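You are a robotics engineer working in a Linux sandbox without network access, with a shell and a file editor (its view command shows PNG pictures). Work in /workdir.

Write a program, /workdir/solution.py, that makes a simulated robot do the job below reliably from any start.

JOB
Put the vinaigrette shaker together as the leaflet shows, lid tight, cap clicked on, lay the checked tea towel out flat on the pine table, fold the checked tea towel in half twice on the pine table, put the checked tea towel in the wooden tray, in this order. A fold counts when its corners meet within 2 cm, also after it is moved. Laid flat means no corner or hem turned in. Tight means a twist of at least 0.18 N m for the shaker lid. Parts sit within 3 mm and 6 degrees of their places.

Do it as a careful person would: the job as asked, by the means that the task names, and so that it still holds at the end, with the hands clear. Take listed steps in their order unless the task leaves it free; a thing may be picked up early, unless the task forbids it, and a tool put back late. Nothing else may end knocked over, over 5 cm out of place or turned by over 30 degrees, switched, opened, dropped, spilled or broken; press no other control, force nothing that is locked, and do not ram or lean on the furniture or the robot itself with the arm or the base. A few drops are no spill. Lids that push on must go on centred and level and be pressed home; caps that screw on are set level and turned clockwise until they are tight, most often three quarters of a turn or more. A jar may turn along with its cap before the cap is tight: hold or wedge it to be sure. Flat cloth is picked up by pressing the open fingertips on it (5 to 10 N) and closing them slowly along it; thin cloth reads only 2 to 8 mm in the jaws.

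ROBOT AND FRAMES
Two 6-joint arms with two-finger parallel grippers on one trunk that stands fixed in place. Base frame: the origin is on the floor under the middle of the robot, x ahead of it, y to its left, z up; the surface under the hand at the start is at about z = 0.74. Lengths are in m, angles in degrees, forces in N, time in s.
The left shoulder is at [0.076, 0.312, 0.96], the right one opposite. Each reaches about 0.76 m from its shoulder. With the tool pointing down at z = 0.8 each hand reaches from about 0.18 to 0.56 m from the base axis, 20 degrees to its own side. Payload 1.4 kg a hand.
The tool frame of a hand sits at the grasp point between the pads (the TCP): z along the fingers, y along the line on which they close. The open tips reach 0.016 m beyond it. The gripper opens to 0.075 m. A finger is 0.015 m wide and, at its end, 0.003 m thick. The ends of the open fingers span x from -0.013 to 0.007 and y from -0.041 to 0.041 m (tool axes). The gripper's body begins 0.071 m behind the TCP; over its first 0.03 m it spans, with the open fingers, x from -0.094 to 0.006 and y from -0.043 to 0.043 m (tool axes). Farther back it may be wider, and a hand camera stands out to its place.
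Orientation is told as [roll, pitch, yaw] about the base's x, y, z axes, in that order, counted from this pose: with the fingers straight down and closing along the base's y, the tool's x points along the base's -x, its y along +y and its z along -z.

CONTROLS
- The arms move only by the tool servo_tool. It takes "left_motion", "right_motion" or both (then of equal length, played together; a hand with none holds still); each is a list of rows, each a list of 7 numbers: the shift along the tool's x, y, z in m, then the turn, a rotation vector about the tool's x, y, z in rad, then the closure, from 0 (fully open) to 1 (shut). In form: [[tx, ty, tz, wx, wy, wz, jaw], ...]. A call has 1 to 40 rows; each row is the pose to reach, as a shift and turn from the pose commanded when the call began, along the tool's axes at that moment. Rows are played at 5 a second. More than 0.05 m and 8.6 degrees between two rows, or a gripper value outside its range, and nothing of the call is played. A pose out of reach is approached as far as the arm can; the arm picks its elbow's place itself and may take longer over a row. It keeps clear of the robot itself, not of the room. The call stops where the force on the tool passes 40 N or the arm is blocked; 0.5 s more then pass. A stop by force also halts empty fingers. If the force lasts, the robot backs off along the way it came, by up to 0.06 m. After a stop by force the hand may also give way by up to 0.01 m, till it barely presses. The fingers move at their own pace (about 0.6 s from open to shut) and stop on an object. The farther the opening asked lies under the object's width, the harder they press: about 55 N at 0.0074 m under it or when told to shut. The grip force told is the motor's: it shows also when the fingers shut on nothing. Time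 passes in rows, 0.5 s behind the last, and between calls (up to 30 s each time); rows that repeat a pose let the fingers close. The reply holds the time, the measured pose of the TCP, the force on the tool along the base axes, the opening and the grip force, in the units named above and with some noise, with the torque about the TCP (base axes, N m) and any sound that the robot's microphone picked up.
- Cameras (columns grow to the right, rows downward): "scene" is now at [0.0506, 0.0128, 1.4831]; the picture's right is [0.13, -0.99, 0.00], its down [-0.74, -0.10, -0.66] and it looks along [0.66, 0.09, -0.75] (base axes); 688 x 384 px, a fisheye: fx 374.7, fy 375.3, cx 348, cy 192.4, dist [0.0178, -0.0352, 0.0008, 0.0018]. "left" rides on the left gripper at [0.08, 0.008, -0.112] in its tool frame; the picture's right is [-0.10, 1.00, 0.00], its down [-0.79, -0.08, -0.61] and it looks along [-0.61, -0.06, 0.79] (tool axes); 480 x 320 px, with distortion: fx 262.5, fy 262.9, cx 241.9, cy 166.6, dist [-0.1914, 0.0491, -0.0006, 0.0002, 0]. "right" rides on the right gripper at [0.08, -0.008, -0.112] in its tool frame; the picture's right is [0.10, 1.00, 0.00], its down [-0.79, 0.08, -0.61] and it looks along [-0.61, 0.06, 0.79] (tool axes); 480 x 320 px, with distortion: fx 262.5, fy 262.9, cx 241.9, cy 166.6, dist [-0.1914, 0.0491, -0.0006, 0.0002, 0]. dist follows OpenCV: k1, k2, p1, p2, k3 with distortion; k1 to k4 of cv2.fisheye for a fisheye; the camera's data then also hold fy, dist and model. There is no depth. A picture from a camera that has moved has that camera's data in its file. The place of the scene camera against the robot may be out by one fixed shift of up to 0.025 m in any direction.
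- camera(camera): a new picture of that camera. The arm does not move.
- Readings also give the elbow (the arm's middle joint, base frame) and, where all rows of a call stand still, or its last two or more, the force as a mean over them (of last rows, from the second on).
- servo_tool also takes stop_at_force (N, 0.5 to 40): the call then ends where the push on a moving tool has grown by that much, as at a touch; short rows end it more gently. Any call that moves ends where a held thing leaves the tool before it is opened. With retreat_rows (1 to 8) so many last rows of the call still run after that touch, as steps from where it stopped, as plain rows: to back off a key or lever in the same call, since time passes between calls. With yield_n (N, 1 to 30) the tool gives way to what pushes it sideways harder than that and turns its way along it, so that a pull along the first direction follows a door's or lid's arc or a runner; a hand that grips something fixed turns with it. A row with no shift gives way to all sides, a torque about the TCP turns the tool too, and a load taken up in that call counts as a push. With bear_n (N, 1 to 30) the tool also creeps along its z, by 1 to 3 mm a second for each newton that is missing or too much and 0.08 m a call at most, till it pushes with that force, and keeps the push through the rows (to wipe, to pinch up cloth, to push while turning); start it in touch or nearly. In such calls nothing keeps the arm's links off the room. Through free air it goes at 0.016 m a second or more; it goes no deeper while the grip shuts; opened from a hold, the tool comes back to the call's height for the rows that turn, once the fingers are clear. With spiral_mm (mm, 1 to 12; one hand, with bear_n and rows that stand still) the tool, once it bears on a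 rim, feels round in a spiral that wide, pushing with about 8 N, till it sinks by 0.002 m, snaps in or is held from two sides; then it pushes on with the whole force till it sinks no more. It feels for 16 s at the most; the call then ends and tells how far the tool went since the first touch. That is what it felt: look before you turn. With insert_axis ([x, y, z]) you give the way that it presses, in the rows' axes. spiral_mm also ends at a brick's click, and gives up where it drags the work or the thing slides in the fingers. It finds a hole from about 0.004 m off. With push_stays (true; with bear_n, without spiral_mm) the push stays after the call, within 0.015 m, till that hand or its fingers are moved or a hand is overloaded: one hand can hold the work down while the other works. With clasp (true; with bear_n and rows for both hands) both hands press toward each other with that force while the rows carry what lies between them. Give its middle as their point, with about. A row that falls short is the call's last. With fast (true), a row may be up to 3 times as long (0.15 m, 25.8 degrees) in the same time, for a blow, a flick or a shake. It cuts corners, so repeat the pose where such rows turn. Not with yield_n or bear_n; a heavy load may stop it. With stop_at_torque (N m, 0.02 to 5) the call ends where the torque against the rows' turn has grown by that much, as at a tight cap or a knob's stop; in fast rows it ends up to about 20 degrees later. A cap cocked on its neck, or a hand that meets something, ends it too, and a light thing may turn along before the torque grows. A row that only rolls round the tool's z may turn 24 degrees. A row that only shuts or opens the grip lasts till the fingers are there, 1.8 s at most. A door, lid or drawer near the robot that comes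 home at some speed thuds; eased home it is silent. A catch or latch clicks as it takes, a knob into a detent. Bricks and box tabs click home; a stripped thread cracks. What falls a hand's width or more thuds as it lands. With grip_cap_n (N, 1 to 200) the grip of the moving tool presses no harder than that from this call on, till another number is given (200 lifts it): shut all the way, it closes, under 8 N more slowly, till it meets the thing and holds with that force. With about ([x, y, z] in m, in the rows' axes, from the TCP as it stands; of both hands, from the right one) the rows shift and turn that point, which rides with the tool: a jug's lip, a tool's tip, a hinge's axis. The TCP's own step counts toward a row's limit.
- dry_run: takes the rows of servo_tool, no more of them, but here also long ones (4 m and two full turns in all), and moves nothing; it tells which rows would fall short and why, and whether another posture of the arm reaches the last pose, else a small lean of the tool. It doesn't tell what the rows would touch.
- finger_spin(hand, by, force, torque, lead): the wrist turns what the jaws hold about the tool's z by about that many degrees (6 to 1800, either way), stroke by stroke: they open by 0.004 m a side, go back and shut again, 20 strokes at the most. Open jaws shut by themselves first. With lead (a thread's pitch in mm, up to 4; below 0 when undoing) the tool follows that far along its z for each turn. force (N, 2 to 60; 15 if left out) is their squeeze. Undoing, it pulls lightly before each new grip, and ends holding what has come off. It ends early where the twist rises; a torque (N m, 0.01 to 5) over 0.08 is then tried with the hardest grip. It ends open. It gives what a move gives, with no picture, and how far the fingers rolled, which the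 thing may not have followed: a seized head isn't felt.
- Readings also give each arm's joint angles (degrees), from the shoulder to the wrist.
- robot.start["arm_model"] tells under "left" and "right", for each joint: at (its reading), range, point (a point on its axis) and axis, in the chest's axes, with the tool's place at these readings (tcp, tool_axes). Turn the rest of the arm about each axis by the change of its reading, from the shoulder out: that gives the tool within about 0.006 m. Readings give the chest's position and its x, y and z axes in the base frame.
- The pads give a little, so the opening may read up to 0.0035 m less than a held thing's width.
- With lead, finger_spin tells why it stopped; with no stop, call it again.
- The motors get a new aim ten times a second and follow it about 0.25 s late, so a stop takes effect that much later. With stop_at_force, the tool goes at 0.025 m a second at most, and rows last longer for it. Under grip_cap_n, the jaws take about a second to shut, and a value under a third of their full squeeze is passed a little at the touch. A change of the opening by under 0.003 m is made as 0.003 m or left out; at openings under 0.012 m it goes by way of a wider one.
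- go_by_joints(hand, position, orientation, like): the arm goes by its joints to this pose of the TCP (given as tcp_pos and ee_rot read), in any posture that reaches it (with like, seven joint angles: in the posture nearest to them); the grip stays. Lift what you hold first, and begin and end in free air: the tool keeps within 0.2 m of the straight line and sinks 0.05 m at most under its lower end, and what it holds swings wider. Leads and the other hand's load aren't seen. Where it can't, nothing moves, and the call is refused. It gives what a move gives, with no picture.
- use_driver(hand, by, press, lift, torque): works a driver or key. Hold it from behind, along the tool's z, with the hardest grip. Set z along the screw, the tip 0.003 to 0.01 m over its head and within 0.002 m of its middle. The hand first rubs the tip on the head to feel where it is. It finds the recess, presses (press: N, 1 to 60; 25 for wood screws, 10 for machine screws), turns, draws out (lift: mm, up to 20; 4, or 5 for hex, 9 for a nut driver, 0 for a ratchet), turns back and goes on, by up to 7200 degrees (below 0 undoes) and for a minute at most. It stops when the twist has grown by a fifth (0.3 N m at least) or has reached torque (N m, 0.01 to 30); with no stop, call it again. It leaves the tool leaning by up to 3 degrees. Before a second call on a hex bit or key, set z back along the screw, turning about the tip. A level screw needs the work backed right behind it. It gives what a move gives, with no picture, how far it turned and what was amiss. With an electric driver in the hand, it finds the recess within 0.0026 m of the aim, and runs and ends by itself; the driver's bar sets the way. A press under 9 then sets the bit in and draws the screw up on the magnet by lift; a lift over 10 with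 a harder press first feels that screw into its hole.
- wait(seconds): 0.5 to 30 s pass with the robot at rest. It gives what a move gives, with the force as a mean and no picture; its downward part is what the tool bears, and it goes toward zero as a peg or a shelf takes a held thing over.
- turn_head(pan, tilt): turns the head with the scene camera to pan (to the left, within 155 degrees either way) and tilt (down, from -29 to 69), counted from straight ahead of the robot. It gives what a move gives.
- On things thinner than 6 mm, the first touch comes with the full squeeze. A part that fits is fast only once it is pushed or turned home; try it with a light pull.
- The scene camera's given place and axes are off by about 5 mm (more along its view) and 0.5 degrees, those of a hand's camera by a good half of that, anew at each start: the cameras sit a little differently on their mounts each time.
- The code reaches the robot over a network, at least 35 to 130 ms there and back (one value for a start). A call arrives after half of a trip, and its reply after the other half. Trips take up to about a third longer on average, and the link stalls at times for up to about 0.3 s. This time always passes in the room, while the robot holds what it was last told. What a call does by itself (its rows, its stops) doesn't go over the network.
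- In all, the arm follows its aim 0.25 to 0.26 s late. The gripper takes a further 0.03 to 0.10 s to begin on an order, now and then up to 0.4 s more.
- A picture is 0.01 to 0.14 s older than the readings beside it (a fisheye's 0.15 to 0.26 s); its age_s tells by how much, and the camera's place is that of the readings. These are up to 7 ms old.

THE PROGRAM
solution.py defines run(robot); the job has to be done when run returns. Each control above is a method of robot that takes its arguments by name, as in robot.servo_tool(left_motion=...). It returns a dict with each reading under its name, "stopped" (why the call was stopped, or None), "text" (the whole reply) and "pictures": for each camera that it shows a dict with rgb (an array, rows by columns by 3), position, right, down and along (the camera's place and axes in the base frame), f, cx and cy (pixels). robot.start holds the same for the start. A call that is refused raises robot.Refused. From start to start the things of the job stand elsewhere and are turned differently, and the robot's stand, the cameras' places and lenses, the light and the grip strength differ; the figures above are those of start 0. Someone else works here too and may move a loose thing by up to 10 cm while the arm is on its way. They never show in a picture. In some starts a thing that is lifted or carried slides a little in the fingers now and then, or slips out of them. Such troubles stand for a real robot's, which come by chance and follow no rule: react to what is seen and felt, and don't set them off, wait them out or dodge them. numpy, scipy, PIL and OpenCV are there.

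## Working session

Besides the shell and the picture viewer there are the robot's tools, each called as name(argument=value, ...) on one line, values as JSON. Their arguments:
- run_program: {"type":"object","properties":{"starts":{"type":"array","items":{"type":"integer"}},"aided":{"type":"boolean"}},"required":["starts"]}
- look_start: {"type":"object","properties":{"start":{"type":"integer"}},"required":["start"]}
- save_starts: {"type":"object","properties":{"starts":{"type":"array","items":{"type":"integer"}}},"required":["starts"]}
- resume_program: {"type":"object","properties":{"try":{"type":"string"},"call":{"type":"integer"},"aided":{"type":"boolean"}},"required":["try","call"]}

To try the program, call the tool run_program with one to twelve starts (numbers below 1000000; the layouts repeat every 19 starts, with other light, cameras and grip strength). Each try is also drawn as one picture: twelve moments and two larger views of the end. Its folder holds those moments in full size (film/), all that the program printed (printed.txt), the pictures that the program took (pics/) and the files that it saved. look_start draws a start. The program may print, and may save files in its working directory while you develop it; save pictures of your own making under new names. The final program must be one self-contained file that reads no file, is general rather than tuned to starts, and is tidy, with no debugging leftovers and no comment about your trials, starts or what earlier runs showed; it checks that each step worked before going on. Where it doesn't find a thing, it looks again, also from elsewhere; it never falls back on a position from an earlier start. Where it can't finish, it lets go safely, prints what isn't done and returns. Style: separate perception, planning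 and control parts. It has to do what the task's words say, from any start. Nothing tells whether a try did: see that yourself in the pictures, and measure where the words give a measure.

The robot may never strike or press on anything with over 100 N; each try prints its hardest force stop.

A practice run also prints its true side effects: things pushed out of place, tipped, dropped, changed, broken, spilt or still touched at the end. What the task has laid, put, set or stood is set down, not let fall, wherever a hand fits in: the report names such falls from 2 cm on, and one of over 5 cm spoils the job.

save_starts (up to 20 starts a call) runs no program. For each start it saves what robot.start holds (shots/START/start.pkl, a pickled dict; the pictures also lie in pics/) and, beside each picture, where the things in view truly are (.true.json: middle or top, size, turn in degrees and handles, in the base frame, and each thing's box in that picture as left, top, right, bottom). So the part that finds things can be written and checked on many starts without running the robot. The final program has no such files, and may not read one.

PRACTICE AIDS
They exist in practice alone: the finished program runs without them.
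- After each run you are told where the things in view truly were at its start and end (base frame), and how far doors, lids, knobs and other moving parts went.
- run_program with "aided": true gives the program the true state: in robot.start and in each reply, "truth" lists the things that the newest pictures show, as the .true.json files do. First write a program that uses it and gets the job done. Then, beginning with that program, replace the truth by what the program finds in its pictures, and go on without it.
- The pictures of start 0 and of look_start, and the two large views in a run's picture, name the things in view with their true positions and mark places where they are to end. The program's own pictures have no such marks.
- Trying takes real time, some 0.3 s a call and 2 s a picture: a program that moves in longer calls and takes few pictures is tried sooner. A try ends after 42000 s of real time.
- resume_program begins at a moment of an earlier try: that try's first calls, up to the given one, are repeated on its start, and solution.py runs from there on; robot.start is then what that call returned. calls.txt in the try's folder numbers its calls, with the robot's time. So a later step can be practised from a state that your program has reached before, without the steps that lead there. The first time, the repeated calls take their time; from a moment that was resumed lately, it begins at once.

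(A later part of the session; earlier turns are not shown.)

View /workdir/view/a.png

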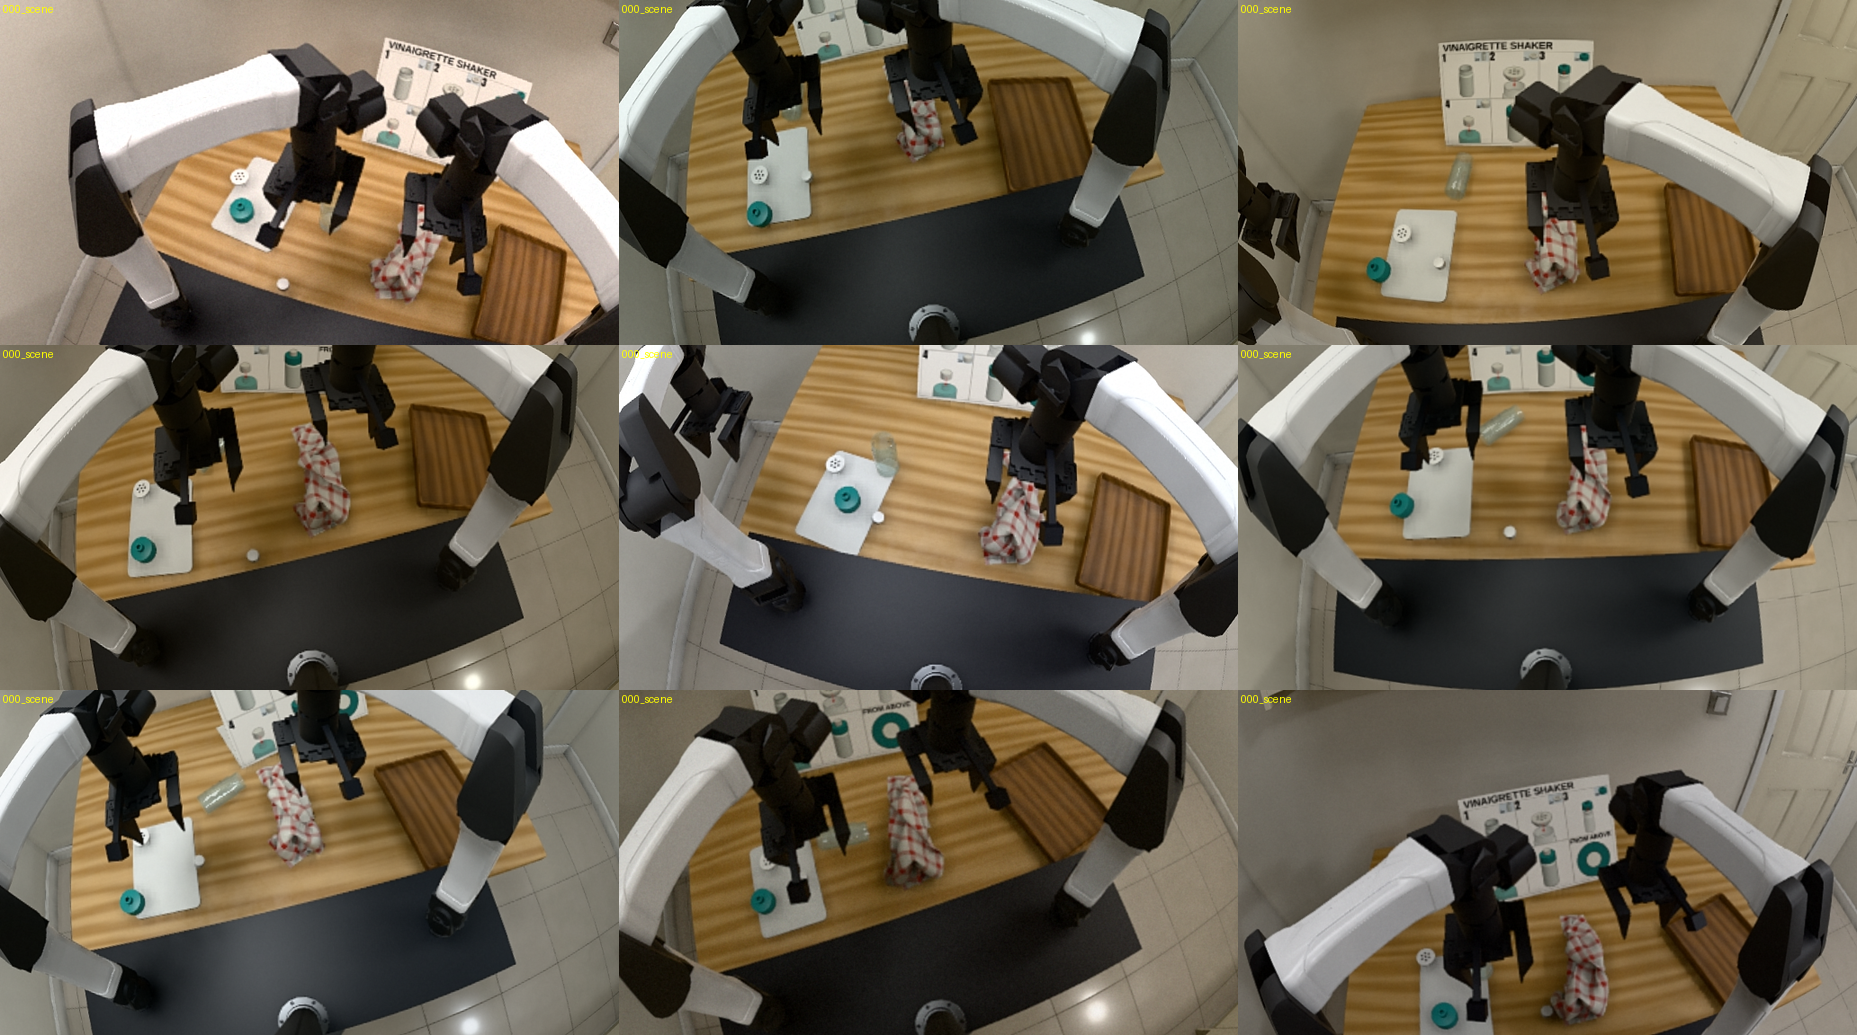

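```bash
cd /workdir; cat > dev/t9.py <<'E'
exec(open('dev/base2.py').read())
for s in (3,22,4,17):
    L=pickle.load(open(f'runs/013_start{s}/log.pkl','rb'))
    for h in BASE:
        X=[];Y=[]
        for i,(n,a,r,cmd,pics) in enumerate(L):
            if n=='wait':
                p,R=V(*r[h+'_tcp_pos']),rpy2R(r[h+'_ee_rot']); q=ik(h,p,R); c=ik(h,*cmd[h])
                if c is None: continue
                _,_,P,A=fk(h,q,True); F=V(*r.get(h+'_mean force',r[h+'_force'])); T=V(*r[h+'_torque'])
                X.append(np.cross(A,p-P)@F+A@T); Y.append(np.radians(c-q))
        X=np.array(X);Y=np.array(Y); o=[]
        for j in range(6):
            A=np.c_[-X[:,j],np.ones(len(X))]; k=np.linalg.lstsq(A,Y[:,j],rcond=None)[0]
            o.append(f'{1/k[0]:.0f} {np.degrees(k[1]):+.2f} ({np.degrees(np.std(Y[:,j]-A@k)):.2f})')
        print(s,h[0],len(X),' | '.join(o))
print(L[5][2]['text'][:900])
E
python dev/t9.py
```

```text
3 l 45 28 +0.01 (0.22) | -19 -0.14 (0.50) | 108 +0.40 (0.19) | 140 -1.00 (0.16) | -106 -0.23 (0.58) | -7 +0.39 (0.50)
3 r 45 50 +0.10 (0.17) | -19 -0.21 (0.81) | 56 +0.04 (0.24) | -186 -0.82 (0.24) | -17 +0.22 (0.41) | -13 -0.25 (0.41)
22 l 45 33 +0.09 (0.26) | -11 +0.40 (0.65) | 53 -0.03 (0.20) | -173 -0.57 (0.16) | -56 -0.20 (0.57) | -12 +0.21 (0.56)
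22 r 45 63 +0.25 (0.24) | -21 -0.23 (0.75) | 64 +0.01 (0.23) | -156 -0.65 (0.23) | -17 +0.20 (0.37) | -12 -0.24 (0.41)
4 l 45 25 +0.07 (0.21) | -12 +0.34 (0.62) | 50 -0.12 (0.15) | -137 -0.54 (0.13) | -42 -0.19 (0.51) | -8 +0.37 (0.58)
4 r 45 86 -0.08 (0.27) | -21 -0.20 (0.78) | 54 -0.05 (0.15) | -93 -0.59 (0.18) | -16 +0.37 (0.45) | -32 -0.53 (0.68)
17 l 45 44 -0.27 (0.36) | -16 +0.09 (0.43) | 73 +0.36 (0.17) | 143 -1.05 (0.14) | -82 -0.15 (0.57) | -7 +0.10 (0.38)
17 r 45 53 -0.07 (0.30) | -26 -0.30 (0.71) | 80 +0.27 (0.27) | -191 -0.95 (0.25) | -19 +0.29 (0.39) | -20 -0.44 (0.58)
time: 9.0
left_tcp_pos: [0.3312, 0.3607, 0.9437]
left_ee_rot: [0.1, -15.2, 10.1]
left_force: [2.6, 1.9, 1.1]
left_mean force: [2.18, 0.86, 0.98]
left_torque: [-0.07, 0.03, 0.0]
left_opening: 0.075
left_grip_force: 0.0
left_joint angles: [-12.6, -2.7, 0.0, 114.8, 52.6, 89.4, -2.5]
left_elbow: [0.0679, 0.3021, 1.224]
right_tcp_pos: [0.1958, -0.4937, 0.999]
right_ee_rot: [-0.3, -8.7, -40.4]
right_force: [-0.9, 1.9, -1.3]
right_mean force: [-0.72, 2.09, -1.47]
right_torque: [-0.03, 0.03, -0.04]
right_opening: 0.075
right_grip_force: 0.0
right_joint angles: [-53.7, -6.1, 0.0, 105.1, 72.5, 88.3, -13.2]
right_elbow: [0.055, -0.294, 1.2232]
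chest position: [-0.0, 0.0001, 0.9599]
chest axes: [[1.0, 0.0, 0.0], [0.0, 1.0, 0.0], [0.0, 0.0, 1.0]]
head pan, tilt: [0.0, 58.0]
```

```bash
cd /workdir; cat > dev/t9.py <<'E'
exec(open('dev/base2.py').read())
for s in (3,17):
    L=pickle.load(open(f'runs/013_start{s}/log.pkl','rb'))
    for h in BASE:
        D=[]
        for i,(n,a,r,cmd,pics) in enumerate(L):
            if n=='wait':
                p,R=V(*r[h+'_tcp_pos']),rpy2R(r[h+'_ee_rot']); q=ik(h,p,R); c=ik(h,*cmd[h])
                if c is None: continue
                _,_,P,A=fk(h,q,True); F=V(*r.get(h+'_mean force',r[h+'_force'])); T=V(*r[h+'_torque'])
                J=np.c_[np.cross(A,p-P),A]; D.append((J,np.r_[F,T],c-q))
        if s==3:
            for J,W,z in D[3:40:5]: print(z.round(2),W,(np.linalg.solve(J,np.radians(z)*KQ)).round(2), (np.linalg.pinv(J[:,:3])@(np.radians(z)*KQ)).round(1))
        for lam in (1e-4,0.003,0.01,0.03,0.1):
            X=np.concatenate([np.linalg.solve(J.T@J+lam*np.eye(6),J.T*np.radians(z)) for J,W,z in D]); Y=np.concatenate([W for J,W,z in D]); w=np.tile([1,1,1,10,10,10],len(D))
            k=np.linalg.lstsq(X*w[:,None],Y*w,rcond=None)[0]; print(s,h,lam,k.round(1),(X@k-Y).reshape(-1,6).std(0).round(2),Y.reshape(-1,6).std(0).round(2))
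E
python dev/t9.py
```

```text
[-0.45 -0.99  0.66 -0.67 -0.03  0.72] [2.28 0.93 0.89 0.   0.01 0.02] [-8.11 -2.16 -3.49  0.53 -2.22 -0.33] [-2.9 -2.   2.3]
[ 0.54 -1.15  0.74 -0.59  0.3  -1.04] [ 2.46 -0.58  1.19 -0.02  0.01 -0.07] [-9.79  1.17 -4.58 -0.28 -2.49  0.62] [-3.3  2.3  2.4]
[ 0.46 -1.06  0.72 -0.66  0.03 -0.75] [ 2.58 -0.97  1.07  0.   -0.01 -0.01] [-9.03  2.77 -3.67 -0.71 -2.32  0.55] [-2.6  2.5  2.4]
[-0.37 -1.16  0.61 -0.55  0.71  0.77] [ 2.52 -0.61  0.67  0.01  0.05  0.  ] [-8.86  2.76 -2.36 -0.64 -2.29 -0.31] [-3.1  0.   3.2]
[ 0.15  0.23  0.15 -1.22 -0.84  0.71] [-0.39 -0.84 -0.19 -0.03  0.04  0.01] [-0.78  1.24 -1.99 -0.08 -0.37 -0.11] [ 0.2  1.  -1.5]
[ 0.03  0.16  0.34 -1.16 -0.68  0.59] [-0.2  -0.44 -0.43 -0.01  0.02  0.04] [-0.89 -0.23 -3.09  0.25 -0.41 -0.1 ] [ 0.3  0.3 -1.7]
[-0.04  0.1   0.4  -1.06 -0.65  0.53] [ 0.13 -0.4  -0.11  0.03  0.02  0.03] [-0.87 -0.95 -3.35  0.39 -0.41 -0.1 ] [ 0.3 -0.1 -1.6]
[-0.09  0.02  0.45 -1.06 -0.53  0.38] [-0.02 -0.5   0.05  0.    0.02  0.01] [-0.93 -1.68 -3.69  0.56 -0.44 -0.08] [ 0.3 -0.3 -1.4]
3 left 0.0001 [ -3.3  -0.4 -11.2   4.5  -1.5  -0.6] [1.03 0.51 0.47 0.04 0.06 0.02] [1.24 0.58 0.72 0.03 0.02 0.03]
3 left 0.003 [ -4.   -0.  -14.1   5.1  -1.7  -0.6] [1.02 0.52 0.45 0.04 0.05 0.02] [1.24 0.58 0.72 0.03 0.02 0.03]
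3 left 0.01 [ -4.5   0.7 -21.4   6.3  -2.   -0.5] [1.   0.54 0.42 0.04 0.05 0.02] [1.24 0.58 0.72 0.03 0.02 0.03]
3 left 0.03 [ -3.7   0.6 -43.    6.3  -2.6   0.1] [0.92 0.58 0.4  0.04 0.04 0.02] [1.24 0.58 0.72 0.03 0.02 0.03]
3 left 0.1 [ -1.9 -13.3 -89.9  -8.8  -3.2   0.6] [0.77 0.52 0.53 0.03 0.05 0.02] [1.24 0.58 0.72 0.03 0.02 0.03]
[ 0.04  0.71 -0.76 -0.86  0.48 -0.22] [-0.48  1.44 -1.16  0.05  0.02 -0.03] [ 4.14 -5.82  4.01  1.29  0.8   0.03] [ 2.1 -2.5 -0.8]
[ 0.03  0.55 -0.32 -0.73  0.48 -0.24] [-0.43  0.63 -0.51  0.    0.02 -0.01] [ 2.46 -3.51  1.46  0.75  0.43  0.04] [ 1.4 -1.6 -1.3]
[ 0.07  0.48 -0.15 -0.65  0.42 -0.21] [-0.04  0.39  0.14  0.02  0.06 -0.02] [ 2.   -2.43  0.47  0.51  0.33  0.04] [ 1.2 -1.1 -1.5]
[ 0.08  0.34  0.01 -0.59  0.29 -0.11] [-0.13  0.25 -0.3   0.01  0.02  0.  ] [ 1.29 -1.21 -0.44  0.22  0.17  0.02] [ 0.9 -0.6 -1.3]
[ 0.4   0.83  1.11 -1.16  0.7  -0.92] [ 0.2  -0.3   1.04  0.    0.02 -0.07] [-2.1  -1.25 -7.04  1.07 -1.59  0.28] [-0.4  1.1 -2.9]
[ 0.33 -1.77  0.87 -0.89 -0.76 -0.76] [ 2.58  3.64  1.66 -0.02  0.09  0.01] [-10.76 -16.59  -8.63   4.28  -3.34   0.91] [-3.8 -3.8  3.1]
[ 0.32 -0.96  1.03 -1.41 -0.72  0.67] [ 1.82  1.26 -0.1  -0.06  0.03  0.05] [-8.66 -5.87 -1.03  1.34 -1.21 -1.27] [-5.  -7.   3.4]
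[-0.34 -1.36  0.96 -1.58  0.58 -0.9 ] [ 0.16  2.35 -0.51 -0.03  0.03 -0.03] [ -1.6  -12.03  -0.7    2.01  -0.68   1.32] [-3.6 -8.3  3.9]
3 right 0.0001 [-5.3 -2.4 -6.3  2.6 -1.1 -0.9] [0.79 0.86 0.52 0.06 0.06 0.03] [1.03 1.08 0.78 0.03 0.03 0.03]
3 right 0.003 [-5.6 -1.9 -9.3  3.4 -1.2 -0.7] [0.77 0.84 0.47 0.06 0.06 0.03] [1.03 1.08 0.78 0.03 0.03 0.03]
3 right 0.01 [ -6.3  -0.3 -18.    5.2  -1.3  -0.2] [0.73 0.81 0.37 0.06 0.06 0.03] [1.03 1.08 0.78 0.03 0.03 0.03]
3 right 0.03 [ -8.5   2.3 -49.8   8.4  -1.5   1.6] [0.61 0.73 0.39 0.06 0.06 0.03] [1.03 1.08 0.78 0.03 0.03 0.03]
3 right 0.1 [ -15.9  -23.7 -114.3   -1.7   -1.     3.5] [0.4  0.59 0.44 0.07 0.05 0.04] [1.03 1.08 0.78 0.03 0.03 0.03]
17 left 0.0001 [ -1.1   2.2 -11.2   4.   -2.4  -0.2] [0.97 0.55 0.45 0.04 0.05 0.02] [1.17 0.61 0.8  0.03 0.02 0.03]
17 left 0.003 [ -1.5   3.  -14.1   4.7  -2.5  -0.2] [0.95 0.56 0.42 0.04 0.05 0.02] [1.17 0.61 0.8  0.03 0.02 0.03]
17 left 0.01 [ -2.    4.2 -21.    5.8  -2.7  -0. ] [0.92 0.57 0.37 0.04 0.05 0.02] [1.17 0.61 0.8  0.03 0.02 0.03]
17 left 0.03 [ -2.7   4.2 -41.5   5.9  -3.1   0.9] [0.8  0.57 0.34 0.04 0.05 0.02] [1.17 0.61 0.8  0.03 0.02 0.03]
17 left 0.1 [ -3.2 -14.5 -87.2  -9.5  -3.3   2.8] [0.59 0.47 0.48 0.04 0.05 0.02] [1.17 0.61 0.8  0.03 0.02 0.03]
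17 right 0.0001 [-6.4 -3.  -7.2  2.7  0.6 -1.3] [0.93 0.79 0.66 0.07 0.06 0.03] [1.1  1.1  0.88 0.04 0.02 0.03]
17 right 0.003 [ -6.6  -2.9 -10.1   3.4   0.5  -1.3] [0.91 0.76 0.63 0.07 0.06 0.03] [1.1  1.1  0.88 0.04 0.02 0.03]
17 right 0.01 [ -6.5  -1.8 -18.9   5.1   0.2  -1.2] [0.87 0.7  0.57 0.07 0.06 0.03] [1.1  1.1  0.88 0.04 0.02 0.03]
17 right 0.03 [ -2.8   0.1 -49.9   7.6  -0.8  -0.4] [0.77 0.63 0.52 0.07 0.06 0.04] [1.1  1.1  0.88 0.04 0.02 0.03]
17 right 0.1 [   4.   -23.1 -107.    -3.3   -1.4    0.1] [0.63 0.58 0.64 0.07 0.05 0.04] [1.1  1.1  0.88 0.04 0.02 0.03]
```

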